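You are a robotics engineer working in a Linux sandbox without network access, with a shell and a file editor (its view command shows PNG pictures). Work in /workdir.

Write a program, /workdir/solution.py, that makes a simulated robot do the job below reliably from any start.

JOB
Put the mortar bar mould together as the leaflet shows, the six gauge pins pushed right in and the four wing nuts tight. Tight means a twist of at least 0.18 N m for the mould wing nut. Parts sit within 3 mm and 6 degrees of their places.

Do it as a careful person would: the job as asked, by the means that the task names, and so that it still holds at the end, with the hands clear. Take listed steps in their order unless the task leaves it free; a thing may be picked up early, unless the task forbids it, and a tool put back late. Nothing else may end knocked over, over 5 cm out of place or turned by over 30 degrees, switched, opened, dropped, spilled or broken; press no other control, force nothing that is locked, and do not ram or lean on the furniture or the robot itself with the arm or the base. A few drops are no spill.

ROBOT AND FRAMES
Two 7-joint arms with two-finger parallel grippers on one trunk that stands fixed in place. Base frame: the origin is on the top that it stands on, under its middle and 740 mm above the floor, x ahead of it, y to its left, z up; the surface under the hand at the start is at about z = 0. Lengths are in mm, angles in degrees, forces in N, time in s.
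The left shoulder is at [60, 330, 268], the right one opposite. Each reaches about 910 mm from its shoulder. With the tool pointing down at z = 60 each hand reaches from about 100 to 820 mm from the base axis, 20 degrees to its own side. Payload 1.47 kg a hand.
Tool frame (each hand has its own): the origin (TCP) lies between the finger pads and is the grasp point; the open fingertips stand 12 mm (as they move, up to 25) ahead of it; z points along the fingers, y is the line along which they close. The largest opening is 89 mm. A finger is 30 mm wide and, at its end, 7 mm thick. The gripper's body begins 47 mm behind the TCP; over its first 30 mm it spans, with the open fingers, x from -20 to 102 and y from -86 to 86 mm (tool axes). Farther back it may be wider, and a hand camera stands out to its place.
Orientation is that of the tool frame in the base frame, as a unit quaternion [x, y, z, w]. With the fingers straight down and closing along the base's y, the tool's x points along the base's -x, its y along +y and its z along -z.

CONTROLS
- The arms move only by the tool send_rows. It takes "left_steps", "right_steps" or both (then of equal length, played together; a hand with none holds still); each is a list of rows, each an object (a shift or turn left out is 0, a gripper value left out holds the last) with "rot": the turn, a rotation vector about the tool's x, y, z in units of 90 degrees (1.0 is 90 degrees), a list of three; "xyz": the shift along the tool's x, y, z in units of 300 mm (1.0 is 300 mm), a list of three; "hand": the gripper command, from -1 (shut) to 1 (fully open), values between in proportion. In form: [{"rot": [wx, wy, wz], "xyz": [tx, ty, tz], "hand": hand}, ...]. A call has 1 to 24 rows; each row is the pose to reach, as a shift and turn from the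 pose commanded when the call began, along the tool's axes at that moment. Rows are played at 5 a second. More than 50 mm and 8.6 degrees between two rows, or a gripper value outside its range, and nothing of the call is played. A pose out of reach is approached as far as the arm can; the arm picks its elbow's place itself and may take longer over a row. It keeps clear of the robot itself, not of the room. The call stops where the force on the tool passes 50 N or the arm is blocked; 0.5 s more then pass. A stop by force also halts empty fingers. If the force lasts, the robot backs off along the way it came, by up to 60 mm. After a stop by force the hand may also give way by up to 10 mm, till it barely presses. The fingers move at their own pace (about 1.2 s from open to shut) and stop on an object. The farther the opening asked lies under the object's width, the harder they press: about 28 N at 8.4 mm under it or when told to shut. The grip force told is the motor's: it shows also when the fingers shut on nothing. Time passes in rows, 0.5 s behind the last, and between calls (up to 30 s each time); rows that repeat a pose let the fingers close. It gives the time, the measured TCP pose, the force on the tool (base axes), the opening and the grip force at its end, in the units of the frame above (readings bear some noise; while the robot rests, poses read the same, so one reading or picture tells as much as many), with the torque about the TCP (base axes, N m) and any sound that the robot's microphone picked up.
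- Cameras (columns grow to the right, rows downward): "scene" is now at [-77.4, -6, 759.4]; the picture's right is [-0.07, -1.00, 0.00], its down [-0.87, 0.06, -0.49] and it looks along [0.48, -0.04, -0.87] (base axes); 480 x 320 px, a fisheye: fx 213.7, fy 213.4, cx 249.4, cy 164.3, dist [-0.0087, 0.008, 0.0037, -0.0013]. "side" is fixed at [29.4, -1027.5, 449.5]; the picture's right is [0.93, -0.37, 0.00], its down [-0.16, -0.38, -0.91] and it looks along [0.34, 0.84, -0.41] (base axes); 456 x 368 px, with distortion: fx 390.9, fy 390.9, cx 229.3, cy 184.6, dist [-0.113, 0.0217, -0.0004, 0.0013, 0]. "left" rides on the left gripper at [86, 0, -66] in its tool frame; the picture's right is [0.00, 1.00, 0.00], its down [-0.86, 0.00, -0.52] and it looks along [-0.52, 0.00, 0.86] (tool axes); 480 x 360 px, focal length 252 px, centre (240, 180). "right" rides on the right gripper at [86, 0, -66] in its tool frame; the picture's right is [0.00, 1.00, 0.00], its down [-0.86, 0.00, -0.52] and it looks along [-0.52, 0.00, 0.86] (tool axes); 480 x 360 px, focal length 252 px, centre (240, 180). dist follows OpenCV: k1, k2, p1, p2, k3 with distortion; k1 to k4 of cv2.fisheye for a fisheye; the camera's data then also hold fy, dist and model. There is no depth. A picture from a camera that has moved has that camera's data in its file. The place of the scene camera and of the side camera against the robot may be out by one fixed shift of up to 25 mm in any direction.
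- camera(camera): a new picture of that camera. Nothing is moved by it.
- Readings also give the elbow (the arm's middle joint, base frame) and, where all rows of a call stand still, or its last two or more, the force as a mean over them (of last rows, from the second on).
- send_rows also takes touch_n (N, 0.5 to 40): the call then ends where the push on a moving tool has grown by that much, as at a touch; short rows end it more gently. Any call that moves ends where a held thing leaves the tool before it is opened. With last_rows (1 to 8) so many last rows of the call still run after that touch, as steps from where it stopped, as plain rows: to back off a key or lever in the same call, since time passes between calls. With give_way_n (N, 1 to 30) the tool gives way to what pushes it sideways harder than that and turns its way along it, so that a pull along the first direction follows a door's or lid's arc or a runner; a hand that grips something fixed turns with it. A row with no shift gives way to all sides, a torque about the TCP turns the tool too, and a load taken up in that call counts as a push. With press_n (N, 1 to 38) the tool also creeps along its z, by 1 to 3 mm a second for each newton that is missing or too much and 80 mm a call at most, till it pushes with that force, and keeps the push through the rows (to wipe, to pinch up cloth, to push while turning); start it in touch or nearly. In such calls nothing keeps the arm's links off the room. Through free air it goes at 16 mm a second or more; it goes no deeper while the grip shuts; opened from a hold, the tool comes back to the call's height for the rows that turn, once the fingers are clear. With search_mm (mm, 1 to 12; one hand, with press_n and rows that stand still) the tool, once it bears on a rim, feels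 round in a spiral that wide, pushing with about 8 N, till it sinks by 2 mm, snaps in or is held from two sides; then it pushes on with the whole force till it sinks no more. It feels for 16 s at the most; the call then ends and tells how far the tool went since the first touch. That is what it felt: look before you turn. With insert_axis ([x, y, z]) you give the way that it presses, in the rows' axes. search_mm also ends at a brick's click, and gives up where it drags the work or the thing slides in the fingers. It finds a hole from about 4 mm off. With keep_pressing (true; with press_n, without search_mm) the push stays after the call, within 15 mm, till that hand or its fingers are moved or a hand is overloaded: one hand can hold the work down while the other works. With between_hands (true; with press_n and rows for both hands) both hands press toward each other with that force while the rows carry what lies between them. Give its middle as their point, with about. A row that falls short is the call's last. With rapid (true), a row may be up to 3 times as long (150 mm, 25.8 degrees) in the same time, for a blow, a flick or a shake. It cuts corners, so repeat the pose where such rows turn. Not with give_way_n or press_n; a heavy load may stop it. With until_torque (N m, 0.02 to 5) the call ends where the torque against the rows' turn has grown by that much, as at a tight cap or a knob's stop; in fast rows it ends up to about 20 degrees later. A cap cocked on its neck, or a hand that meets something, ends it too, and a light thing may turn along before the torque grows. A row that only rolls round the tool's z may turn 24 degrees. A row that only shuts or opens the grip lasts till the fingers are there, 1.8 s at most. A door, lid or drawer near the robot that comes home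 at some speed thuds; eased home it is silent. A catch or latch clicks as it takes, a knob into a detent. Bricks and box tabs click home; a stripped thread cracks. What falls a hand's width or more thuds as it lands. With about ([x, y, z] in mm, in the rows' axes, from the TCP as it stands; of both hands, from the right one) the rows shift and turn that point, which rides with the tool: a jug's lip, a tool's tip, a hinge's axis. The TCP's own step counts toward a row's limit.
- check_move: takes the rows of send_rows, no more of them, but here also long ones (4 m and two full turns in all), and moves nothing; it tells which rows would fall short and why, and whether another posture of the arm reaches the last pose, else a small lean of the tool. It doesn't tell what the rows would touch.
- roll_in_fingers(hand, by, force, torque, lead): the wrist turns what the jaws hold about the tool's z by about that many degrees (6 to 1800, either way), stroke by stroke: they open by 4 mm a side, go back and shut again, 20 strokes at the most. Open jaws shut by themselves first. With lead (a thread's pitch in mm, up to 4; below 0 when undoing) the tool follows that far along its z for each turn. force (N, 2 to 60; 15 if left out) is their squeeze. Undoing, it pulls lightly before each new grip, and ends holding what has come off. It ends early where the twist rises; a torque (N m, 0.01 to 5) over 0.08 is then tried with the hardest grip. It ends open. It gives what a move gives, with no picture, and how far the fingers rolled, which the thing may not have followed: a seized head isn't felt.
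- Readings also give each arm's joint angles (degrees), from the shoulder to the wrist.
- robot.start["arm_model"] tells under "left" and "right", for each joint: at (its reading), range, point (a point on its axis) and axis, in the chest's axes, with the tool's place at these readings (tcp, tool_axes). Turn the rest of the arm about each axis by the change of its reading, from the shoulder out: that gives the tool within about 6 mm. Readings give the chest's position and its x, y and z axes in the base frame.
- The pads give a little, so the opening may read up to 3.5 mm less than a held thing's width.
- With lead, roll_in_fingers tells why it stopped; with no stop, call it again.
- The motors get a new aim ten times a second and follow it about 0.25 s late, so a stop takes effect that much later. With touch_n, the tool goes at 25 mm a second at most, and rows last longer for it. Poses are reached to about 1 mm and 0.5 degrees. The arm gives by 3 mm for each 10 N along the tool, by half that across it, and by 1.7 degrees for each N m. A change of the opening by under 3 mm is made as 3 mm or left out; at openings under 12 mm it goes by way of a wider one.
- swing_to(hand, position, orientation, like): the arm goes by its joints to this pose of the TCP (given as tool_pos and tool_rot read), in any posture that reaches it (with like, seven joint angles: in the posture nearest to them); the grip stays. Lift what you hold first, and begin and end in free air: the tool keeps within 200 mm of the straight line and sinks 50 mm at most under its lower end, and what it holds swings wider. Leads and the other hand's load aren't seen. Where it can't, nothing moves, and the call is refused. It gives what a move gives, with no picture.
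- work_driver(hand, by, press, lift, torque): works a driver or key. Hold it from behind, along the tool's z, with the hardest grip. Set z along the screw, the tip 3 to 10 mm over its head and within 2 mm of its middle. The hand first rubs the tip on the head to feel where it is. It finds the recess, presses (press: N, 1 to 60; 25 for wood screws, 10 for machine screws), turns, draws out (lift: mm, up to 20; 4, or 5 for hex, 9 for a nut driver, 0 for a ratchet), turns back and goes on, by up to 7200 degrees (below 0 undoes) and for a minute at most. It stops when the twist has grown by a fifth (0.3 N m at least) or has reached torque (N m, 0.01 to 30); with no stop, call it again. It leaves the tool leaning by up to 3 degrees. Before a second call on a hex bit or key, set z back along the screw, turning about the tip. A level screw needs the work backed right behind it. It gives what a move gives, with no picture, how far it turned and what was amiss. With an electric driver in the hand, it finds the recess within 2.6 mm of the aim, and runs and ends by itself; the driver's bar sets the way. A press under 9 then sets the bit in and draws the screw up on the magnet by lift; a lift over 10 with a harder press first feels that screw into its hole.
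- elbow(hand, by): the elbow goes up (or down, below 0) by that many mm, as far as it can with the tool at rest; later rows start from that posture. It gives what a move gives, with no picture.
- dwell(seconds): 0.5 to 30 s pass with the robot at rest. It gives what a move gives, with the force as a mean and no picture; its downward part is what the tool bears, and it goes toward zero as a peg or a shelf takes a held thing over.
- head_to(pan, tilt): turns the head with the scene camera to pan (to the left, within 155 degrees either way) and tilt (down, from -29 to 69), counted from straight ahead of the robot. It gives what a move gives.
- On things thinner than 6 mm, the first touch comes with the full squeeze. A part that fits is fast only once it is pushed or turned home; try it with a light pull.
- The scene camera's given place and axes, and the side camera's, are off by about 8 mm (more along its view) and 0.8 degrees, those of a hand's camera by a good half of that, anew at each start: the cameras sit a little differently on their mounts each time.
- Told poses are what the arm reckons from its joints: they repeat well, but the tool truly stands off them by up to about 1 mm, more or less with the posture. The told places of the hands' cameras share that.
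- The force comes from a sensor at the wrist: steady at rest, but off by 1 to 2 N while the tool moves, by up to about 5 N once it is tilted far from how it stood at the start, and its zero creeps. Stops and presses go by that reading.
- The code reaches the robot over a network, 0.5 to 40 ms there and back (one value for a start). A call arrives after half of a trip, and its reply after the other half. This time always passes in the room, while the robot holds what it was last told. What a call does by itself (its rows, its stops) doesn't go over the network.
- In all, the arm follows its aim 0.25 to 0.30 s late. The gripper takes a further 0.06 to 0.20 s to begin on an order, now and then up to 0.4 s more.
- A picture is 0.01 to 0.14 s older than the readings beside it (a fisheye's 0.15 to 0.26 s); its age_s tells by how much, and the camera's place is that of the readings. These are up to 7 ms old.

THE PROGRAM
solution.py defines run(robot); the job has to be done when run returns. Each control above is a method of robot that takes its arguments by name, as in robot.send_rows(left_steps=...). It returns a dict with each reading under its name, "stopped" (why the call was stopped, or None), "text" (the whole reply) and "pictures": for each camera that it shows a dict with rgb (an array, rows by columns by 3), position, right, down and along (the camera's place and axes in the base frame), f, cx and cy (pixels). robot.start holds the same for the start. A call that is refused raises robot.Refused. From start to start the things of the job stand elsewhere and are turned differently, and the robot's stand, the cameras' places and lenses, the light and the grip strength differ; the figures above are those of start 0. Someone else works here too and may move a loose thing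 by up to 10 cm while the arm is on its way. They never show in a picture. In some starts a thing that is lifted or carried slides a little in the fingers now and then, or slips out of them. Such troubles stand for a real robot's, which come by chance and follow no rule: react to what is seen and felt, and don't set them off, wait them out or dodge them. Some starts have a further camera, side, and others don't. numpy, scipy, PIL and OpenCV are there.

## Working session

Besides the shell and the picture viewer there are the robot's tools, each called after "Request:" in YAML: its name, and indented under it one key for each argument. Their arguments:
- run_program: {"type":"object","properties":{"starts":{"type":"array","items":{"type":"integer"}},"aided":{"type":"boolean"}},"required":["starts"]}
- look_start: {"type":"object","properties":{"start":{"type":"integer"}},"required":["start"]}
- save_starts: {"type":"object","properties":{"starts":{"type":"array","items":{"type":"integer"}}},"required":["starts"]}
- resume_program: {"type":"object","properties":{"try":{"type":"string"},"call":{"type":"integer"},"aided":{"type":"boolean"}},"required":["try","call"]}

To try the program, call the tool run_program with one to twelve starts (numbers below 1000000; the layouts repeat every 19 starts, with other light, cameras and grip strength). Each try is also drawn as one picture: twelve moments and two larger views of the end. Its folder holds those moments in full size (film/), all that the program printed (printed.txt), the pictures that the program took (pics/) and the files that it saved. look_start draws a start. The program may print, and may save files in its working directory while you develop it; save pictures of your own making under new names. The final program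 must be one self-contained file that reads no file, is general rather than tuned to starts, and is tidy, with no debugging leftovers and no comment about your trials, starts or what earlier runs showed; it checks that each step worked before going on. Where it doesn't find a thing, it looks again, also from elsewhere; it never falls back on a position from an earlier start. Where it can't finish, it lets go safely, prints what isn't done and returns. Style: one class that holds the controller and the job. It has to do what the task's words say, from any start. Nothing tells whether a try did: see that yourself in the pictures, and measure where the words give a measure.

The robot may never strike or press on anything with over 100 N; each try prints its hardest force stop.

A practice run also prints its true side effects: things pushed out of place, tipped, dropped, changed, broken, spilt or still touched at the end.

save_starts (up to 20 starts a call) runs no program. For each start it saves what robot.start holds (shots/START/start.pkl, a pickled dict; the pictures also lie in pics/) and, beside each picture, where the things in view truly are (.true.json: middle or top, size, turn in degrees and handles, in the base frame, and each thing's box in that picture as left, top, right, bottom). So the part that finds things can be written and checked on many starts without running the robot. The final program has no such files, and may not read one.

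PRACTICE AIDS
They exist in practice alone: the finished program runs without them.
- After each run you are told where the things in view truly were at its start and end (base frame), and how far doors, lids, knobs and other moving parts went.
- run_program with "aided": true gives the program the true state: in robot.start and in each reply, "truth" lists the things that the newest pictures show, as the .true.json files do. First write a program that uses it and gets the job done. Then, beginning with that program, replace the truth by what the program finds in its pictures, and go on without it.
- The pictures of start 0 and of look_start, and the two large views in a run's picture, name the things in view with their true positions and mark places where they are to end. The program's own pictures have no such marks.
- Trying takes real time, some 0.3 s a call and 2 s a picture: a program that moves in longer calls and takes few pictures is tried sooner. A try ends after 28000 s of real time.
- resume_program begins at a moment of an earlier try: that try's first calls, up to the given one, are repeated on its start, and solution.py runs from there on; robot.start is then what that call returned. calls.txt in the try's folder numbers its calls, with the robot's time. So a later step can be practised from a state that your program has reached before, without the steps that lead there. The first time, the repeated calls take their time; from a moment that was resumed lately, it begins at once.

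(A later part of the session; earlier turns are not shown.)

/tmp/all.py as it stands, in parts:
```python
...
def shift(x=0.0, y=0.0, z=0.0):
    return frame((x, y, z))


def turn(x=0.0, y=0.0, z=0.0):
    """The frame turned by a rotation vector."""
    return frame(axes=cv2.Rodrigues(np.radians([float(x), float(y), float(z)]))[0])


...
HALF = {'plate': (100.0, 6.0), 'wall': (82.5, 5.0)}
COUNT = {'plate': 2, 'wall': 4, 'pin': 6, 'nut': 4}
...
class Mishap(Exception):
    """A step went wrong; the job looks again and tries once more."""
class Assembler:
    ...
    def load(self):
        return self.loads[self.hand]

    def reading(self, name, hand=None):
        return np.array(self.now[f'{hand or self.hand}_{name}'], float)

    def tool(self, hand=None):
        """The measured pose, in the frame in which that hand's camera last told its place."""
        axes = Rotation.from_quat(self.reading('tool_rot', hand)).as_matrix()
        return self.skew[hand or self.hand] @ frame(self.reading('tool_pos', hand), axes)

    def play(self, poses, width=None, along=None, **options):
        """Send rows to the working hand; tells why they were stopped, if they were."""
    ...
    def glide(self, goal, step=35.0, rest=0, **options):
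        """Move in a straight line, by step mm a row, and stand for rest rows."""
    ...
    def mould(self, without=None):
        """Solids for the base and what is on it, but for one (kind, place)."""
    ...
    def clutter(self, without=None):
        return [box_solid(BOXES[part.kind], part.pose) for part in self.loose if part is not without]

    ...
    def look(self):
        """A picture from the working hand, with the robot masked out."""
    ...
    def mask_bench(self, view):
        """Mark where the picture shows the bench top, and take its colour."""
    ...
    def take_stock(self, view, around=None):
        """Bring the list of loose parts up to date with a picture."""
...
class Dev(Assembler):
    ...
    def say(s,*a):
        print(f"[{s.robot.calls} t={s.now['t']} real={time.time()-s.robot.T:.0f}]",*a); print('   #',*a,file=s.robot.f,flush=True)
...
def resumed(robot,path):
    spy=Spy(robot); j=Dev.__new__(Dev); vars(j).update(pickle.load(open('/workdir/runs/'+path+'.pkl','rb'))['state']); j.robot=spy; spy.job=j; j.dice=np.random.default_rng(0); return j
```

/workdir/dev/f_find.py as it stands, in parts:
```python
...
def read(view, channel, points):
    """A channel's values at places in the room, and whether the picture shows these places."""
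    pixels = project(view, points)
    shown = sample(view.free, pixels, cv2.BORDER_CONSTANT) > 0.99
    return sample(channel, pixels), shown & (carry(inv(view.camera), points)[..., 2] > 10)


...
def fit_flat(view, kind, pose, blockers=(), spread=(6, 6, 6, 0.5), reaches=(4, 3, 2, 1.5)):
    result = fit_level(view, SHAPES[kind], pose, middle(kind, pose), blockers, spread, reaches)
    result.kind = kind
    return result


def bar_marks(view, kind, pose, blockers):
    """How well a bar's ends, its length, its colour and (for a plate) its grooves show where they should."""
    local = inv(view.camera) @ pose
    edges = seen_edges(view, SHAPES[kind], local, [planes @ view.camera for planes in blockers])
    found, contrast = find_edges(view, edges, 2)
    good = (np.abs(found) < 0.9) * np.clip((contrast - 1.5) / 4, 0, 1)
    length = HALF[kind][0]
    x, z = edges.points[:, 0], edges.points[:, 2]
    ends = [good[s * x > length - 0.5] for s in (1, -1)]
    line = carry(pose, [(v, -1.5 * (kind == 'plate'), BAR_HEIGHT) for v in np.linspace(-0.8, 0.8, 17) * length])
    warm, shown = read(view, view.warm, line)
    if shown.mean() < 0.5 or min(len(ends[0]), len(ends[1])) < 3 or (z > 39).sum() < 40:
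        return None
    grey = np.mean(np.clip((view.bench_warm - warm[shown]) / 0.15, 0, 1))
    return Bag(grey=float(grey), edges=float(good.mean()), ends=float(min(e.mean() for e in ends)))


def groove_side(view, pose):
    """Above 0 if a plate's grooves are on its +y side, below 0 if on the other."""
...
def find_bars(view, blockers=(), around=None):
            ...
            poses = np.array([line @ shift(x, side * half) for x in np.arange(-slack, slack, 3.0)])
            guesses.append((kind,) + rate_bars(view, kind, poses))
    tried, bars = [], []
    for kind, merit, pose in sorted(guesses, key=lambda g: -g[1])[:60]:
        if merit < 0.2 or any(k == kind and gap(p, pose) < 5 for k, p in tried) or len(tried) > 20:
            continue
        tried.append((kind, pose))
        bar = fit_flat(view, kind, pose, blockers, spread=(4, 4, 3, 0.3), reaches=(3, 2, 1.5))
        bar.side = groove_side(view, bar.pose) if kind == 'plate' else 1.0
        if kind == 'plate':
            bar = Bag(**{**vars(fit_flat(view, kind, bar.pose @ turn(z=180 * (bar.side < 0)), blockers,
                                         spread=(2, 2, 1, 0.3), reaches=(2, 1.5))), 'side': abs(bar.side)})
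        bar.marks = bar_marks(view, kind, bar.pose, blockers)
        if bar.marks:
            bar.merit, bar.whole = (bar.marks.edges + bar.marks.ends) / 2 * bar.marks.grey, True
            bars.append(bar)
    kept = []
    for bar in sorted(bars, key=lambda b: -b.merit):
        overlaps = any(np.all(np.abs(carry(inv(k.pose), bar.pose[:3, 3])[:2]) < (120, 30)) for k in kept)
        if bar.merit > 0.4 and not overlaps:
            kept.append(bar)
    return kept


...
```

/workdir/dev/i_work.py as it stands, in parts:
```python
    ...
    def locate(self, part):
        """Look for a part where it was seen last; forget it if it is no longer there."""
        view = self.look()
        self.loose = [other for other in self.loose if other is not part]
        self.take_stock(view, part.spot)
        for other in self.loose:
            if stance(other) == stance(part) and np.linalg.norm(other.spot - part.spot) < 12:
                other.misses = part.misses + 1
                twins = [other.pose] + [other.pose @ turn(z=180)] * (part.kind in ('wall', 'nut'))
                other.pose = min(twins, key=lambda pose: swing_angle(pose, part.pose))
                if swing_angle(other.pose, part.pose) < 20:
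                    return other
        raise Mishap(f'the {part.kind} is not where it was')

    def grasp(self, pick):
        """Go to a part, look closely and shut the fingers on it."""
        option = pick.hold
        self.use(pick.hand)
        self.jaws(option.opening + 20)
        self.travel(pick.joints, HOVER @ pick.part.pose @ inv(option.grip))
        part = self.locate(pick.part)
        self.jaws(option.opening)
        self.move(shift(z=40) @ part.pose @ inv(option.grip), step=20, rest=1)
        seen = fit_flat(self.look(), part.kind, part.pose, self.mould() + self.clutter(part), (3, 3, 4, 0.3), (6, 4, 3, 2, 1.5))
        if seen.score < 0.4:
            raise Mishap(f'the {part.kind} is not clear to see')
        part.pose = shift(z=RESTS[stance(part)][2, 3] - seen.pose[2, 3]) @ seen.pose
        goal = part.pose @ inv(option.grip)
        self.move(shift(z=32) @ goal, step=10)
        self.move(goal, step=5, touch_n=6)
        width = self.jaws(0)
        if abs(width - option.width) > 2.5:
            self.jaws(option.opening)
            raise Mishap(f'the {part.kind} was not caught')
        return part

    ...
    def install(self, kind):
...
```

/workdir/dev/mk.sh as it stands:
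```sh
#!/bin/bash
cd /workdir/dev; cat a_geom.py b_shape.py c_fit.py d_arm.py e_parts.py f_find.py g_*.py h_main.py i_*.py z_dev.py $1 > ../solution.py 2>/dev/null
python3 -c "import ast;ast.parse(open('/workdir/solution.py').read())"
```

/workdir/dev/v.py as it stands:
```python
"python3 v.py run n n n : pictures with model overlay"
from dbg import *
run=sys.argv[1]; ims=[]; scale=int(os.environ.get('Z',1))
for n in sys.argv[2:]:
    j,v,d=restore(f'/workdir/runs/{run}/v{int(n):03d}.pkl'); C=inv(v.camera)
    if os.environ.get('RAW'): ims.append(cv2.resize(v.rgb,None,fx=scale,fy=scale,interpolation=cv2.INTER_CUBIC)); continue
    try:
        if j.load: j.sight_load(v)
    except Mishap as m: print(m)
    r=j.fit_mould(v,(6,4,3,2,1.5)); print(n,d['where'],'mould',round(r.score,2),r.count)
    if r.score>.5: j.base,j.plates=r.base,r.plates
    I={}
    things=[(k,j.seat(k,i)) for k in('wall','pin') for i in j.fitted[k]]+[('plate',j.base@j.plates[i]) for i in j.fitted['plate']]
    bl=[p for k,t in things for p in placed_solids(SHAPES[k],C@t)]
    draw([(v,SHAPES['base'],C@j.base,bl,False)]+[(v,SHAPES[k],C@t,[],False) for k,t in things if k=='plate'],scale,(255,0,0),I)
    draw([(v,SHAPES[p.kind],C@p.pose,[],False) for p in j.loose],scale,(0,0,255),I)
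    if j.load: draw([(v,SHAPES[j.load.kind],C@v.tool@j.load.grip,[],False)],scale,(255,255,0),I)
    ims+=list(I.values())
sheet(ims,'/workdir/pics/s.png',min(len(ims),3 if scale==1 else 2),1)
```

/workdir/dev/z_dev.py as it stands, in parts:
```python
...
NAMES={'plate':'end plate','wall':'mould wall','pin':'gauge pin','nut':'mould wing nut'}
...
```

View /workdir/pics/s.png

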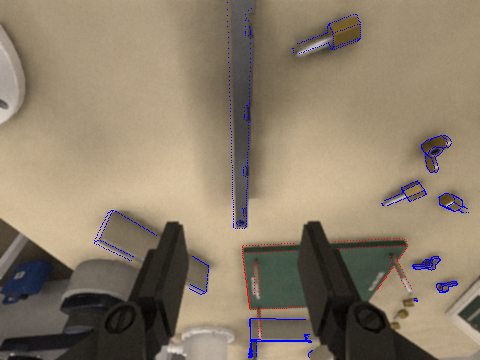

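```bash
cd /workdir/dev; python3 - <<'E'
s=open('f_find.py').read()
s=s.replace('''def bar_marks(view, kind, pose, blockers):
    """How well a bar's ends, its length, its colour and (for a plate) its grooves show where they should."""''','''def bar_merit(view, kind, pose, blockers, least_ends=2):
    """0 to 1: how well a bar's ends, its other edges and its colour show where they should."""''')
s=s.replace('''    ends = [good[s * x > length - 0.5] for s in (1, -1)]
''','''    ends = [good[at_end].mean() for at_end in (x > length - 0.5, x < 0.5 - length) if at_end.sum() >= 3]
''')
s=s.replace('''    if shown.mean() < 0.5 or min(len(ends[0]), len(ends[1])) < 3 or (z > 39).sum() < 40:
        return None
''','''    if shown.mean() < 0.5 or len(ends) < least_ends or (z > 39).sum() < 40:
        return 0.0
''')
s=s.replace('''    return Bag(grey=float(grey), edges=float(good.mean()), ends=float(min(e.mean() for e in ends)))
''','''    return float(grey * (good.mean() + min(ends)) / 2)
''')
s=s.replace('''        bar.side = groove_side(view, bar.pose) if kind == 'plate' else 1.0
        if kind == 'plate':
            bar = Bag(**{**vars(fit_flat(view, kind, bar.pose @ turn(z=180 * (bar.side < 0)), blockers,
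                                         spread=(2, 2, 1, 0.3), reaches=(2, 1.5))), 'side': abs(bar.side)})
        bar.marks = bar_marks(view, kind, bar.pose, blockers)
        if bar.marks:
            bar.merit, bar.whole = (bar.marks.edges + bar.marks.ends) / 2 * bar.marks.grey, True
            bars.append(bar)
''','''        if kind == 'plate':
            pose = bar.pose @ turn(z=180 * (groove_side(view, bar.pose) < 0))
            bar = fit_flat(view, kind, pose, blockers, spread=(2, 2, 1, 0.3), reaches=(2, 1.5))
        bar.merit, bar.whole = bar_merit(view, kind, bar.pose, blockers), True
        bars.append(bar)
''')
open('f_find.py','w').write(s)
s=open('i_work.py').read()
s=s.replace('''        view = self.look()
        self.loose = [other for other in self.loose if other is not part]
''','''        view = self.look()
        self.mask_bench(view)
        if part.kind in HALF and view.bench_warm is not None:
            solids = self.mould() + self.clutter(part)
            pose = fit_flat(view, part.kind, part.pose, solids, (4, 4, 3, 0.3), (7, 5, 3, 2, 1.5)).pose
            if bar_merit(view, part.kind, pose, solids, 1) > 0.45:
                part.pose, part.misses = pose, part.misses + 1
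                return part
        self.loose = [other for other in self.loose if other is not part]
''')
s=s.replace('''        seen = fit_flat(self.look(), part.kind, part.pose, self.mould() + self.clutter(part), (3, 3, 4, 0.3), (6, 4, 3, 2, 1.5))
''','''        view, solids = self.look(), self.mould() + self.clutter(part)
        seen = fit_flat(view, part.kind, part.pose, solids, (3, 3, 4, 0.3), (6, 4, 3, 2, 1.5))
        if part.kind == 'plate' and groove_side(view, seen.pose) < 0:
            part.pose = seen.pose @ turn(z=180)
            raise Mishap('the plate stands the other way round')
''')
open('i_work.py','w').write(s)
E
cat > r3.py <<'E'
def run(robot):
    j=resumed(robot,'010_start0/v015'); j.take_stock(j.look())
    for k in COUNT: j.install(k); j.say('done',k)
E
./mk.sh r3.py; grep -n "v015" ../runs/010_start0/trace.txt
```

```text
50:49 camera left v015 ['_run_code', 'run', 'search']
```

Request:
resume_program:
  try: "010_start0"
  call: 49
  aided: true

```text
start 0: the program crashed; ended at 148 s after 66 calls; force stops 0; side effects: bar wall0 is still touched; picture: runs/011_start0/film.png
truly, at the start (base frame, mm): mould base middle [313.0, -81.0, 33.0], turned 82.0 degrees; end plate middle [260.0, 227.0, 20.0], turned -12.0 degrees; gauge pin middle [326.0, 273.0, 7.0], turned -171.0 degrees; gauge pin middle [471.0, 72.0, 7.0], turned -44.0 degrees; gauge pin middle [408.0, 101.0, 7.0], turned -147.0 degrees; mould wall middle [123.0, 64.0, 20.0], turned 114.0 degrees; mould wall middle [579.0, 220.0, 20.0], turned 80.0 degrees; end plate middle [135.0, -508.0, 20.0], turned 166.0 degrees; gauge pin middle [295.0, -392.0, 7.0], turned 110.0 degrees; gauge pin middle [484.0, -285.0, 7.0], turned -114.0 degrees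; gauge pin middle [476.0, -349.0, 7.0], turned 177.0 degrees; mould wall middle [325.0, -512.0, 20.0], turned 71.0 degrees; mould wall middle [258.0, -277.0, 20.0], turned -16.0 degrees; mould wing nut middle [478.0, -64.0, 6.0], turned -139.0 degrees; mould wing nut middle [421.0, 162.0, 11.0], turned -93.0 degrees; mould wing nut middle [489.0, -218.0, 6.0], turned 91.0 degrees
truly, at the end (base frame, mm): mould base middle [313.0, -81.0, 33.0], turned 82.0 degrees; end plate middle [326.0, 3.0, 32.0], turned -98.0 degrees; gauge pin middle [326.0, 273.0, 7.0], turned -171.0 degrees; gauge pin middle [471.0, 72.0, 7.0], turned -44.0 degrees; gauge pin middle [408.0, 101.0, 7.0], turned -147.0 degrees; mould wall middle [241.0, -69.0, 129.0], turned 82.0 degrees; mould wall middle [579.0, 220.0, 20.0], turned 80.0 degrees; end plate middle [302.0, -167.0, 69.0], turned 82.0 degrees; gauge pin middle [295.0, -392.0, 7.0], turned 110.0 degrees; gauge pin middle [484.0, -285.0, 7.0], turned -114.0 degrees; gauge pin middle [476.0, -349.0, 7.0], turned 177.0 degrees; mould wall middle [325.0, -512.0, 20.0], turned 71.0 degrees; mould wall middle [258.0, -277.0, 20.0], turned -16.0 degrees; mould wing nut middle [478.0, -64.0, 6.0], turned -139.0 degrees; mould wing nut middle [489.0, -218.0, 6.0], turned 91.0 degrees; mould wing nut middle [532.0, -156.0, 6.0], turned 75.0 degrees
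[53 t=132.4 real=90] done plate
Traceback (most recent call last):
  File "solution.py", line 1748, in run
    for k in COUNT: j.install(k); j.say('done',k)
                    ~~~~~~~~~^^^
  File "solution.py", line 1695, in install
    self.deliver()
    ~~~~~~~~~~~~^^
  File "solution.py", line 1662, in deliver
    self.sight_mould(view)
    ~~~~~~~~~~~~~~~~^^^^^^
  File "solution.py", line 1525, in sight_mould
    raise Mishap('the base is not where it was')
<run_path>.Mishap: the base is not where it was
```

```bash
cd /workdir/dev; cat > tr.sh <<'E'
#!/bin/bash
# tr.sh run from to : compact trace
awk -v a=${2:-0} -v b=${3:-99999} '/^[0-9]/{n=$1} n>=a&&n<=b' /workdir/runs/$1/trace.txt | sed -E "s/ q \[[^]]*\]//; s/send_rows //; s/camera (left|right) //; s/\{\} //; s/, /,/g; s/'//g; s/ +/ /g" | cut -c1-${W:-170}
E
chmod +x tr.sh; ./tr.sh 011_start0 1 52
```

```text
1 v001 [_run_module_as_main,_run_code,run]
2 swing_to left 0 t 74.0 [529.0,-62.3,534.1] F [0.8,0.1,-0.1] T [-0.07,0.09,-0.07] w 87.6 0.0 
3 swing_to left 0 t 75.5 [412.7,330.2,737.2] F [-0.1,0.1,0.3] T [0.06,0.05,-0.03] w 87.6 0.1 
4 right 1 t 77.1 [412.0,-330.7,736.6] F [-0.2,-0.3,-0.1] T [0.03,-0.04,0.02] w 56.0 0.1 
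5 swing_to right 0 t 78.8 [518.2,-3.7,475.6] F [-0.4,-0.2,0.2] T [0.05,-0.05,0.0] w 56.0 0.0 
6 swing_to right 0 t 80.5 [258.1,230.2,137.5] F [-0.4,-0.2,-0.1] T [0.03,-0.04,0.01] w 56.0 0.0 
7 v002 [pick_up,grasp,locate]
8 right 1 t 81.7 [259.3,229.8,138.0] F [-0.4,-0.2,-0.2] T [0.02,-0.05,0.01] w 36.0 0.0 
9 right 4 t 83.1 [260.8,228.5,79.4] F [-0.4,-0.3,-0.1] T [0.05,-0.05,0.0] w 36.0 0.0 
10 v003 [install,pick_up,grasp]
11 right 1 t 83.9 [259.5,227.9,70.3] F [-0.4,-0.5,-0.1] T [0.05,-0.05,0.0] w 36.0 0.0 
12 right 7 {touch_n: 6} t 85.8 [259.6,227.4,38.1] F [-0.1,0.0,0.3] T [0.02,-0.03,0.0] w 36.0 0.2 
13 right 1 t 87.2 [259.6,227.4,38.2] F [0.2,0.0,0.2] T [-0.08,0.01,-0.07] w 12.0 27.7 
14 right 7 t 89.2 [259.6,227.5,137.8] F [-0.5,-0.4,-6.6] T [0.06,-0.07,0.01] w 12.0 28.0 
15 v004 [run,install,pick_up]
 # load plate 0.59 127 [-0.16 0. 0.97 0.03 -0.65 0. ] err[ 0.6 -0.9 -1.8] yaw-0.1 tilt0
16 swing_to right 0 t 91.2 [327.5,3.8,150.9] F [-0.4,0.1,-6.7] T [0.0,-0.06,0.0] w 12.0 27.6 
17 v005 [run,install,deliver]
 # load plate 0.84 104 [-0.08 -0.04 0.44 -0.02 -0.12 -0.03] err[-0.6 -0.6 -1.1] yaw0.0 tilt1
 # mould 0.96 93 [-0.27 -1.49 -0.15 -0.03 0. 0. 0. 0. 0. 0. ] err[ 0.9 -0.1 -33.5] yaw-0.1 tilt0
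18 right 4 t 92.6 [327.8,3.7,108.2] F [-0.2,-0.4,-6.5] T [0.07,-0.04,-0.01] w 12.0 27.6 
19 v006 [deliver,lower_bar,line_up]
 # load plate 0.83 90 [-0. -0.02 0.07 -0.01 0.01 0.03] err[-1.4 -0.6 -1.1] yaw0.1 tilt1
 # mould 0.99 79 [-0.04 -0.47 -0.19 -0.02 0. 0. 0. 0. 0. 0. ] err[ 1.3 -0.2 -33.5] yaw-0.3 tilt0
20 right 2 t 93.7 [328.6,3.4,109.2] F [-0.3,-0.2,-6.6] T [0.02,-0.07,-0.01] w 12.0 28.0 
21 v007 [deliver,lower_bar,line_up]
 # load plate 0.80 93 [-0.14 0. 0.04 -0.02 -0.15 -0. ] err[-1.5 -0.9 -1.7] yaw-0.4 tilt1
 # mould 0.99 78 [-0.29 0.19 -0.02 -0. 0. 0. 0. 0. 0. 0. ] err[ 1.1 -0.5 -33.5] yaw-0.3 tilt0
22 right 2 t 94.7 [329.0,3.3,108.9] F [-0.3,0.0,-6.5] T [0.02,-0.07,-0.01] w 12.0 28.3 
23 v008 [deliver,lower_bar,line_up]
 # load plate 0.84 89 [ 0.29 -0.01 0.16 -0.01 0.37 0.01] err[-1. -0.1 -1.6] yaw0.1 tilt1
 # mould 0.98 80 [ 0.67 0.14 0.28 -0.02 0. 0. 0. 0. 0. 0. ] err[ 1.1 0.2 -33.6] yaw-0.0 tilt0
24 right 2 t 95.8 [328.5,3.0,108.6] F [-0.4,-0.1,-6.6] T [0.03,-0.07,-0.01] w 12.0 27.8 
25 right 11 {touch_n: 4} t 98.0 [327.7,3.6,103.7] F [0.1,-0.3,-5.6] T [0.05,0.04,-0.01] w 12.0 28.1 stopped in row 8 (right hand): the force on the tool changed by as muc
26 right 18 {touch_n: 10} t 99.1 [327.7,3.7,103.5] F [-1.9,-0.2,-5.3] T [0.04,0.13,0.0] w 12.0 28.0 stopped in row 3 (right hand): the force on the tool changed by as muc
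27 right 1 t 100.5 [327.7,3.7,103.5] F [-0.3,-0.1,-0.3] T [0.02,-0.04,-0.02] w 36.0 0.1 
28 right 6 t 102.2 [327.8,3.2,203.4] F [-0.7,-0.1,0.2] T [0.01,-0.09,-0.01] w 36.0 0.0 
29 right 1 t 103.6 [327.8,3.4,203.2] F [0.0,-0.1,0.0] T [0.01,0.0,-0.02] w 56.0 0.1 
30 swing_to right 0 t 105.8 [365.7,-357.7,198.7] F [-0.2,0.0,0.2] T [-0.01,-0.04,-0.01] w 56.0 0.0 
31 swing_to right 0 t 107.8 [134.0,-509.7,138.5] F [-0.4,-0.2,0.2] T [0.02,-0.06,-0.01] w 56.0 0.0 
32 v009 [pick_up,grasp,locate]
33 right 1 t 109.0 [134.1,-509.7,138.5] F [-0.4,-0.1,0.2] T [0.02,-0.06,-0.02] w 36.0 0.1 
34 right 4 t 110.4 [134.3,-508.6,78.7] F [-0.7,-0.2,0.1] T [0.03,-0.1,-0.03] w 36.0 0.2 
35 v010 [install,pick_up,grasp]
36 right 1 t 111.2 [134.5,-507.7,70.5] F [-0.4,0.2,0.1] T [-0.03,-0.06,-0.02] w 36.0 0.1 
37 right 7 {touch_n: 6} t 113.2 [134.5,-507.8,38.8] F [-0.6,-0.3,-0.1] T [0.04,-0.09,-0.02] w 36.0 0.0 
38 right 1 t 114.5 [134.4,-507.8,38.7] F [-0.3,-0.2,-0.1] T [0.04,-0.07,0.0] w 12.0 27.7 
39 right 7 t 116.5 [133.6,-508.3,138.9] F [-0.7,-0.2,-6.7] T [0.02,-0.1,-0.02] w 12.0 27.8 
40 v011 [run,install,pick_up]
 # load plate 0.84 144 [ 0.77 -0.05 0.74 0.02 -0.17 0.08] err[ 0.4 1.8 -0.9] yaw0.3 tilt0
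41 swing_to right 0 t 120.7 [300.0,-165.5,150.7] F [-0.2,-0.4,-6.6] T [0.06,-0.02,0.0] w 12.0 28.0 
42 v012 [run,install,deliver]
 # load plate 0.81 144 [-0.32 0.04 0.38 0.03 -0.11 -0.04] err[ 0.7 -0.1 -1.4] yaw-0.2 tilt0
 # mould 0.74 371 [-2.09 0.85 -0.06 -1.07 0. 0. 0. -0.05 -0. 0.03] err[ -0. -1.7 -34.6] yaw-0.1 tilt0
43 right 4 t 122.2 [297.5,-168.6,107.5] F [0.0,-0.3,-6.6] T [0.03,0.0,0.0] w 12.0 28.1 
44 v013 [deliver,lower_bar,line_up]
 # load plate 0.82 143 [-0.01 0.02 0.05 0.02 -0.01 -0.03] err[ 0.8 -0.5 -1.7] yaw0.4 tilt0
 # mould 0.79 250 [ 0.59 -0.24 0.1 -0.66 0. 0. 0. -0.04 0. 0.01] err[ 0.3 -1.2 -35.3] yaw0.0 tilt0
45 right 2 t 123.3 [299.9,-167.8,106.8] F [-0.3,-0.4,-6.7] T [0.05,-0.03,0.01] w 12.0 28.0 
46 v014 [deliver,lower_bar,line_up]
 # load plate 0.83 143 [ 0.26 -0.03 -0.46 -0.01 0.24 -0.08] err[ 0.1 -0.8 -0.9] yaw-0.1 tilt0
 # mould 0.80 243 [ 0.61 -0.76 -0.04 -0.33 0. 0. 0. -0.04 0. 0.01] err[ 1.1 -0.7 -35.6] yaw-0.0 tilt0
47 right 2 t 124.4 [299.5,-166.1,105.8] F [-0.3,-0.5,-6.7] T [0.07,-0.04,0.0] w 12.0 28.1 
48 v015 [deliver,lower_bar,line_up]
 # load plate 0.81 143 [-0.12 0.05 0.25 0.04 -0.16 0.04] err[ 0.6 0.2 -1. ] yaw-0.1 tilt0
 # mould 0.79 250 [ 0.15 -0.39 0.1 -0.22 0. 0. 0. -0.03 0. 0.01] err[ 1.5 -0.6 -35.9] yaw0.1 tilt0
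49 right 2 t 125.4 [300.3,-167.6,106.0] F [-0.4,-0.2,-6.8] T [0.03,-0.05,0.0] w 12.0 27.8 
50 right 11 {touch_n: 4} t 127.5 [300.1,-168.0,102.9] F [-0.4,-0.2,-6.5] T [0.02,-0.01,0.01] w 12.0 28.3 stopped in row 8 (right hand): the force on the tool changed by a
51 right 19 {touch_n: 10} t 129.5 [300.0,-167.6,87.6] F [-1.1,-0.4,-6.2] T [0.06,0.05,0.02] w 12.0 28.1 stopped in row 8 (right hand): the force on the tool changed by as
52 right 1 t 130.6 [301.0,-166.9,87.4] F [-0.2,-0.2,-0.1] T [0.03,-0.04,-0.01] w 36.0 0.1 
```

```bash
cd /workdir/dev; python3 v.py 011_start0 4 6 8 13 15 16; python3 - <<'E'
import pickle
for n in (16,17,18,19):
    d=pickle.load(open(f'/workdir/runs/011_start0/v{n:03d}.pkl','rb')); print(n,[ {k:v for k,v in t.items() if k not in('box','size')} for t in d['truth'] if 'plate' in t['name']])
E
grep -A3 "^ *99\b\|^ *100\b" ../runs/011_start0/calls.txt | cut -c1-400 | head
```

```text
4 ['run', 'install', 'pick_up'] mould 0.71 177
6 ['deliver', 'lower_bar', 'line_up'] mould 0.99 79
8 ['deliver', 'lower_bar', 'line_up'] mould 0.98 80
13 ['deliver', 'lower_bar', 'line_up'] mould 0.79 250
15 ['deliver', 'lower_bar', 'line_up'] mould 0.79 250
16 ['pick_up', 'grasp', 'locate'] mould 0.4 964
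16 [{'name': 'end plate', 'centre': [326.0, 3.0, 32.0], 'yaw': -98.0, 'tilt': 0, 'foot_top_z': [12.0, 52.0]}, {'name': 'end plate', 'centre': [302.0, -167.0, 69.0], 'yaw': 82.0, 'tilt': 0, 'foot_top_z': [49.0, 89.0]}]
17 [{'name': 'end plate', 'centre': [326.0, 3.0, 32.0], 'yaw': -98.0, 'tilt': 0, 'foot_top_z': [12.0, 52.0]}, {'name': 'end plate', 'centre': [302.0, -167.0, 69.0], 'yaw': 82.0, 'tilt': 0, 'foot_top_z': [49.0, 89.0]}]
18 [{'name': 'end plate', 'centre': [326.0, 3.0, 32.0], 'yaw': -98.0, 'tilt': 0, 'foot_top_z': [12.0, 52.0]}, {'name': 'end plate', 'centre': [302.0, -167.0, 69.0], 'yaw': 82.0, 'tilt': 0, 'foot_top_z': [49.0, 89.0]}]
19 [{'name': 'end plate', 'centre': [326.0, 3.0, 32.0], 'yaw': -98.0, 'tilt': 0, 'foot_top_z': [12.0, 52.0]}, {'name': 'end plate', 'centre': [302.0, -167.0, 69.0], 'yaw': 82.0, 'tilt': 0, 'foot_top_z': [49.0, 89.0]}]
99 127.5 s send_rows
100 129.5 s send_rows
101 130.6 s send_rows
102 132.4 s send_rows
103 135.1 s send_rows
```

View /workdir/pics/s.png

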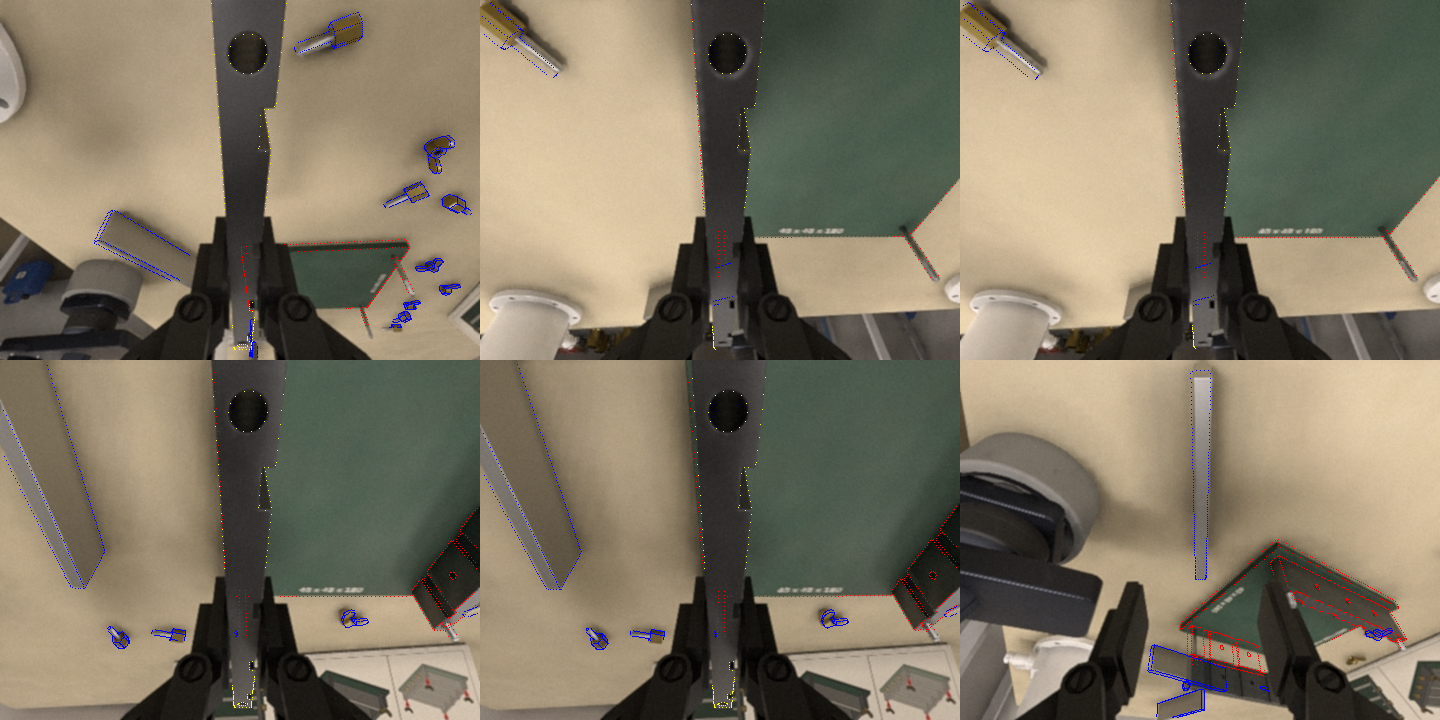

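```bash
cd /workdir/dev; cat >> z_dev.py <<'E'
def tell(j,w=''):
    print(w,j.reading('tool_pos'),'F',j.reading('ft_force'),'T',j.reading('wrist_torque'),'w',j.reading('width'),(j.now['stopped'] or '')[:230])
def true(j,kind):
    j.look(); p=j.tool()[:3,3]; L=[t for t in j.robot.truth if t['name']==NAMES[kind]]
    if L: t=min(L,key=lambda t:np.linalg.norm(np.array(t['centre'])-p)); print('   truth',t['centre'],t['yaw'],t['tilt'],t.get('foot_top_z'))
E
cat > r3.py <<'E'
def run(robot):
    j=resumed(robot,'011_start0/v015'); j.now=robot.start; j.look(); tell(j); true(j,'plate')
    for k in range(8):
        j.glide(shift(z=-1)@j.aim,step=1,rest=2); tell(j,'down')
    true(j,'plate')
    for d in ((0.6,0),(-1.2,0),(0.6,0.6),(0,-1.2),(0,0.6)):
        j.glide(shift(*d)@j.aim,step=1,rest=2); tell(j,str(d))
    j.play([j.aim]*10,press_n=10); tell(j,'press'); true(j,'plate')
E
./mk.sh r3.py
```

```text
(no output)
```

Request:
resume_program:
  try: "011_start0"
  call: 100
  aided: true

```text
start 0: the program ran to its end; ended at 149 s after 18 calls; force stops 0; side effects: bar end1 is still touched; picture: runs/012_start0/film.png
truly, at the start (base frame, mm): mould base middle [313.0, -81.0, 33.0], turned 82.0 degrees; end plate middle [260.0, 227.0, 20.0], turned -12.0 degrees; gauge pin middle [326.0, 273.0, 7.0], turned -171.0 degrees; gauge pin middle [471.0, 72.0, 7.0], turned -44.0 degrees; gauge pin middle [408.0, 101.0, 7.0], turned -147.0 degrees; mould wall middle [123.0, 64.0, 20.0], turned 114.0 degrees; mould wall middle [579.0, 220.0, 20.0], turned 80.0 degrees; end plate middle [135.0, -508.0, 20.0], turned 166.0 degrees; gauge pin middle [295.0, -392.0, 7.0], turned 110.0 degrees; gauge pin middle [484.0, -285.0, 7.0], turned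 -114.0 degrees; gauge pin middle [476.0, -349.0, 7.0], turned 177.0 degrees; mould wall middle [325.0, -512.0, 20.0], turned 71.0 degrees; mould wall middle [258.0, -277.0, 20.0], turned -16.0 degrees; mould wing nut middle [478.0, -64.0, 6.0], turned -139.0 degrees; mould wing nut middle [421.0, 162.0, 11.0], turned -93.0 degrees; mould wing nut middle [489.0, -218.0, 6.0], turned 91.0 degrees
truly, at the end (base frame, mm): mould base middle [313.0, -81.0, 33.0], turned 82.0 degrees; end plate middle [326.0, 3.0, 32.0], turned -98.0 degrees; gauge pin middle [326.0, 273.0, 7.0], turned -171.0 degrees; gauge pin middle [471.0, 72.0, 7.0], turned -44.0 degrees; gauge pin middle [408.0, 101.0, 7.0], turned -147.0 degrees; mould wall middle [123.0, 64.0, 20.0], turned 114.0 degrees; mould wall middle [579.0, 220.0, 20.0], turned 80.0 degrees; end plate middle [302.0, -166.0, 69.0], turned 82.0 degrees; gauge pin middle [295.0, -392.0, 7.0], turned 110.0 degrees; gauge pin middle [484.0, -285.0, 7.0], turned -114.0 degrees; gauge pin middle [476.0, -349.0, 7.0], turned 177.0 degrees; mould wall middle [325.0, -512.0, 20.0], turned 71.0 degrees; mould wall middle [258.0, -277.0, 20.0], turned -16.0 degrees; mould wing nut middle [478.0, -64.0, 6.0], turned -139.0 degrees; mould wing nut middle [489.0, -218.0, 6.0], turned 91.0 degrees; mould wing nut middle [532.0, -156.0, 6.0], turned 75.0 degrees
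 [ 299.8 -167.4   87.5] F [-1.1 -0.4 -6.2] T [0.06 0.05 0.02] w 12.0 stopped in row 8 (right hand): the force on the tool changed by as much as was asked; the commanded pose now lies on the row's line, as far along as the tool got
   truth [302.0, -167.0, 69.0] 82.0 0 [49.0, 89.0]
down [ 299.9 -166.9   87.4] F [-4.  -0.4 -3.6] T [ 0.    0.07 -0.01] w 12.0 
down [ 300.  -167.1   87.5] F [-5.1 -1.2 -0.3] T [0.02 0.2  0.04] w 12.0 
down [ 300.1 -167.    87.5] F [-6.2 -2.5  2.6] T [-0.01  0.22  0.04] w 12.0 
down [ 300.1 -167.    87.5] F [-7.4 -3.6  5.4] T [-0.07  0.08 -0.02] w 12.0 
down [ 300.1 -167.    87.5] F [-8.3 -4.8  8.2] T [-0.09  0.1   0.01] w 12.0 
down [ 300.1 -167.    87.5] F [-9.1 -5.4 10.8] T [-0.12  0.01 -0.1 ] w 12.0 
down [ 300.2 -166.9   87.4] F [-10.1  -6.6  14.1] T [-0.14  0.16 -0.04] w 12.0 
down [ 300.2 -166.9   87.4] F [-11.1  -7.6  16.9] T [-0.18  0.11 -0.05] w 12.0 
   truth [302.0, -166.0, 69.0] 82.0 1 [49.0, 89.0]
(0.6, 0) [ 300.2 -166.9   87.4] F [-11.3  -7.7  17. ] T [-0.19  0.19  0.02] w 12.0 
(-1.2, 0) [ 300.2 -166.9   87.4] F [-8.6 -8.1 16.1] T [-0.19  0.15 -0.04] w 12.0 
(0.6, 0.6) [ 300.2 -166.9   87.4] F [-11.   -7.7  17.2] T [-0.19  0.15 -0.01] w 12.0 
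(0, -1.2) [ 300.2 -166.9   87.4] F [-10.7  -5.   15.8] T [-0.15  0.13 -0.05] w 12.0 
(0, 0.6) [ 300.2 -166.9   87.4] F [-11.1  -7.8  17.3] T [-0.18  0.21  0.02] w 12.0 
press [ 300.2 -166.9   87.4] F [-3.7 -3.2  1.4] T [-0.03  0.05 -0.02] w 12.0 
   truth [302.0, -166.0, 69.0] 82.0 0 [49.0, 89.0]
```

```bash
cd /workdir/dev; cat > r3.py <<'E'
def run(robot):
    j=resumed(robot,'011_start0/v015'); j.now=robot.start; j.look()
    j.glide(shift(z=3)@j.aim,step=1,rest=2); tell(j,'up'); A=j.aim
    for d in [(x,0) for x in (.5,1,1.5,0,-.5,-1,-1.5,0)]+[(0,y) for y in (.5,1,1.5,0,-.5,-1,-1.5,0)]:
        j.glide(shift(*d)@A,step=1,rest=2); tell(j,str(d))
    for k in range(3):
        j.glide(shift(z=-2)@j.aim,step=1,rest=2); tell(j,'down')
    j.glide(shift(z=3)@A,step=1,rest=2); tell(j,'up')
    j.glide(shift(z=-8)@A,step=1,rest=2,give_way_n=1); tell(j,'give')
    j.glide(shift(z=-40)@A,step=2,rest=2,give_way_n=1); tell(j,'give');  true(j,'plate')
E
./mk.sh r3.py
```

```text
(no output)
```

Request:
resume_program:
  try: "011_start0"
  call: 100
  aided: true

```text
start 0: the program ran to its end; ended at 166 s after 25 calls; force stops 0; side effects: bar end1 is still touched; picture: runs/013_start0/film.png
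truly, at the start (base frame, mm): mould base middle [313.0, -81.0, 33.0], turned 82.0 degrees; end plate middle [260.0, 227.0, 20.0], turned -12.0 degrees; gauge pin middle [326.0, 273.0, 7.0], turned -171.0 degrees; gauge pin middle [471.0, 72.0, 7.0], turned -44.0 degrees; gauge pin middle [408.0, 101.0, 7.0], turned -147.0 degrees; mould wall middle [123.0, 64.0, 20.0], turned 114.0 degrees; mould wall middle [579.0, 220.0, 20.0], turned 80.0 degrees; end plate middle [135.0, -508.0, 20.0], turned 166.0 degrees; gauge pin middle [295.0, -392.0, 7.0], turned 110.0 degrees; gauge pin middle [484.0, -285.0, 7.0], turned -114.0 degrees; gauge pin middle [476.0, -349.0, 7.0], turned 177.0 degrees; mould wall middle [325.0, -512.0, 20.0], turned 71.0 degrees; mould wall middle [258.0, -277.0, 20.0], turned -16.0 degrees; mould wing nut middle [478.0, -64.0, 6.0], turned -139.0 degrees; mould wing nut middle [421.0, 162.0, 11.0], turned -93.0 degrees; mould wing nut middle [489.0, -218.0, 6.0], turned 91.0 degrees
truly, at the end (base frame, mm): mould base middle [313.0, -81.0, 33.0], turned 82.0 degrees; end plate middle [326.0, 3.0, 32.0], turned -98.0 degrees; gauge pin middle [326.0, 273.0, 7.0], turned -171.0 degrees; gauge pin middle [471.0, 72.0, 7.0], turned -44.0 degrees; gauge pin middle [408.0, 101.0, 7.0], turned -147.0 degrees; mould wall middle [123.0, 64.0, 20.0], turned 114.0 degrees; mould wall middle [579.0, 220.0, 20.0], turned 80.0 degrees; end plate middle [301.0, -167.0, 39.0], turned 82.0 degrees; gauge pin middle [295.0, -392.0, 7.0], turned 110.0 degrees; gauge pin middle [484.0, -285.0, 7.0], turned -114.0 degrees; gauge pin middle [476.0, -349.0, 7.0], turned 177.0 degrees; mould wall middle [325.0, -512.0, 20.0], turned 71.0 degrees; mould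 wall middle [258.0, -277.0, 20.0], turned -16.0 degrees; mould wing nut middle [478.0, -64.0, 6.0], turned -139.0 degrees; mould wing nut middle [421.0, 162.0, 11.0], turned -93.0 degrees; mould wing nut middle [489.0, -218.0, 6.0], turned 91.0 degrees
up [ 299.9 -167.7   89.7] F [-3.2  0.  -7.3] T [0.09 0.07 0.01] w 12.0 
(0.5, 0) [ 299.9 -167.7   89.7] F [-3.1  0.  -7.4] T [0.07 0.1  0.  ] w 12.0 
(1, 0) [ 300.  -167.6   90. ] F [-5.4 -0.1 -6.9] T [ 0.05  0.15 -0.05] w 12.0 
(1.5, 0) [ 300.  -167.6   90. ] F [-5.4 -0.1 -7.2] T [ 0.04  0.12 -0.05] w 12.0 
(0, 0) [ 299.9 -167.4   89.6] F [-3.8 -0.7 -6.6] T [ 0.02  0.03 -0.09] w 12.0 
(-0.5, 0) [ 300.  -167.4   90.8] F [-1.2  0.1 -6.7] T [ 0.04 -0.02  0.01] w 12.0 
(-1, 0) [ 300.  -167.5   90.8] F [-0.7  0.  -6.7] T [0.05 0.   0.01] w 12.0 
(-1.5, 0) [ 300.  -167.5   90.8] F [-0.7 -0.3 -6.5] T [ 0.07 -0.02  0.01] w 12.0 
(0, 0) [ 300.1 -167.2   90.5] F [-3.3  0.4 -6.1] T [0.05 0.   0.01] w 12.0 
(0, 0.5) [ 300.2 -166.8   90.5] F [-3.5 -0.7 -6.1] T [ 0.05  0.   -0.06] w 12.0 
(0, 1) [ 300.2 -166.8   90.5] F [-3.3 -0.7 -6. ] T [ 0.05  0.02 -0.06] w 12.0 
(0, 1.5) [ 300.3 -166.6   90.3] F [-3.7 -1.2 -6. ] T [ 0.02 -0.03 -0.01] w 12.0 
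(0, 0) [ 300.2 -166.8   90.3] F [-3.2  0.5 -6.3] T [0.08 0.01 0.01] w 12.0 
(0, -0.5) [ 299.8 -168.    90.3] F [-2.9  1.2 -6.7] T [0.1 0.  0. ] w 12.0 
(0, -1) [ 299.8 -168.    90.3] F [-2.9  1.1 -6.7] T [ 0.13  0.   -0.01] w 12.0 
(0, -1.5) [ 299.9 -168.    90.3] F [-3.1  1.2 -6.6] T [ 0.09 -0.04 -0.01] w 12.0 
(0, 0) [ 299.9 -167.6   90.1] F [-3.5 -0.8 -6. ] T [ 0.06 -0.01 -0.05] w 12.0 
down [ 300.1 -167.3   88.2] F [-3.8 -0.2 -5.7] T [ 0.08 -0.06  0.  ] w 12.0 
down [ 299.9 -167.4   87.6] F [-4.7 -0.5 -3.4] T [ 0.03 -0.01  0.02] w 12.0 
down [ 300.  -167.4   87.6] F [-6.2 -2.2  1.9] T [-0.02  0.01 -0.07] w 12.0 
up [ 300.2 -167.6   92.9] F [-3.4  0.5 -7.8] T [0.05 0.12 0.  ] w 12.0 
give [ 298.2 -167.9   87.7] F [ 0.9  3.  -7.8] T [ 0.13 -0.06 -0.07] w 12.0 
give [ 298.5 -167.6   57.7] F [ 1.3  3.3 -7.9] T [ 0.07 -0.01  0.03] w 12.0 
   truth [301.0, -167.0, 39.0] 82.0 0 [18.0, 60.0]
```

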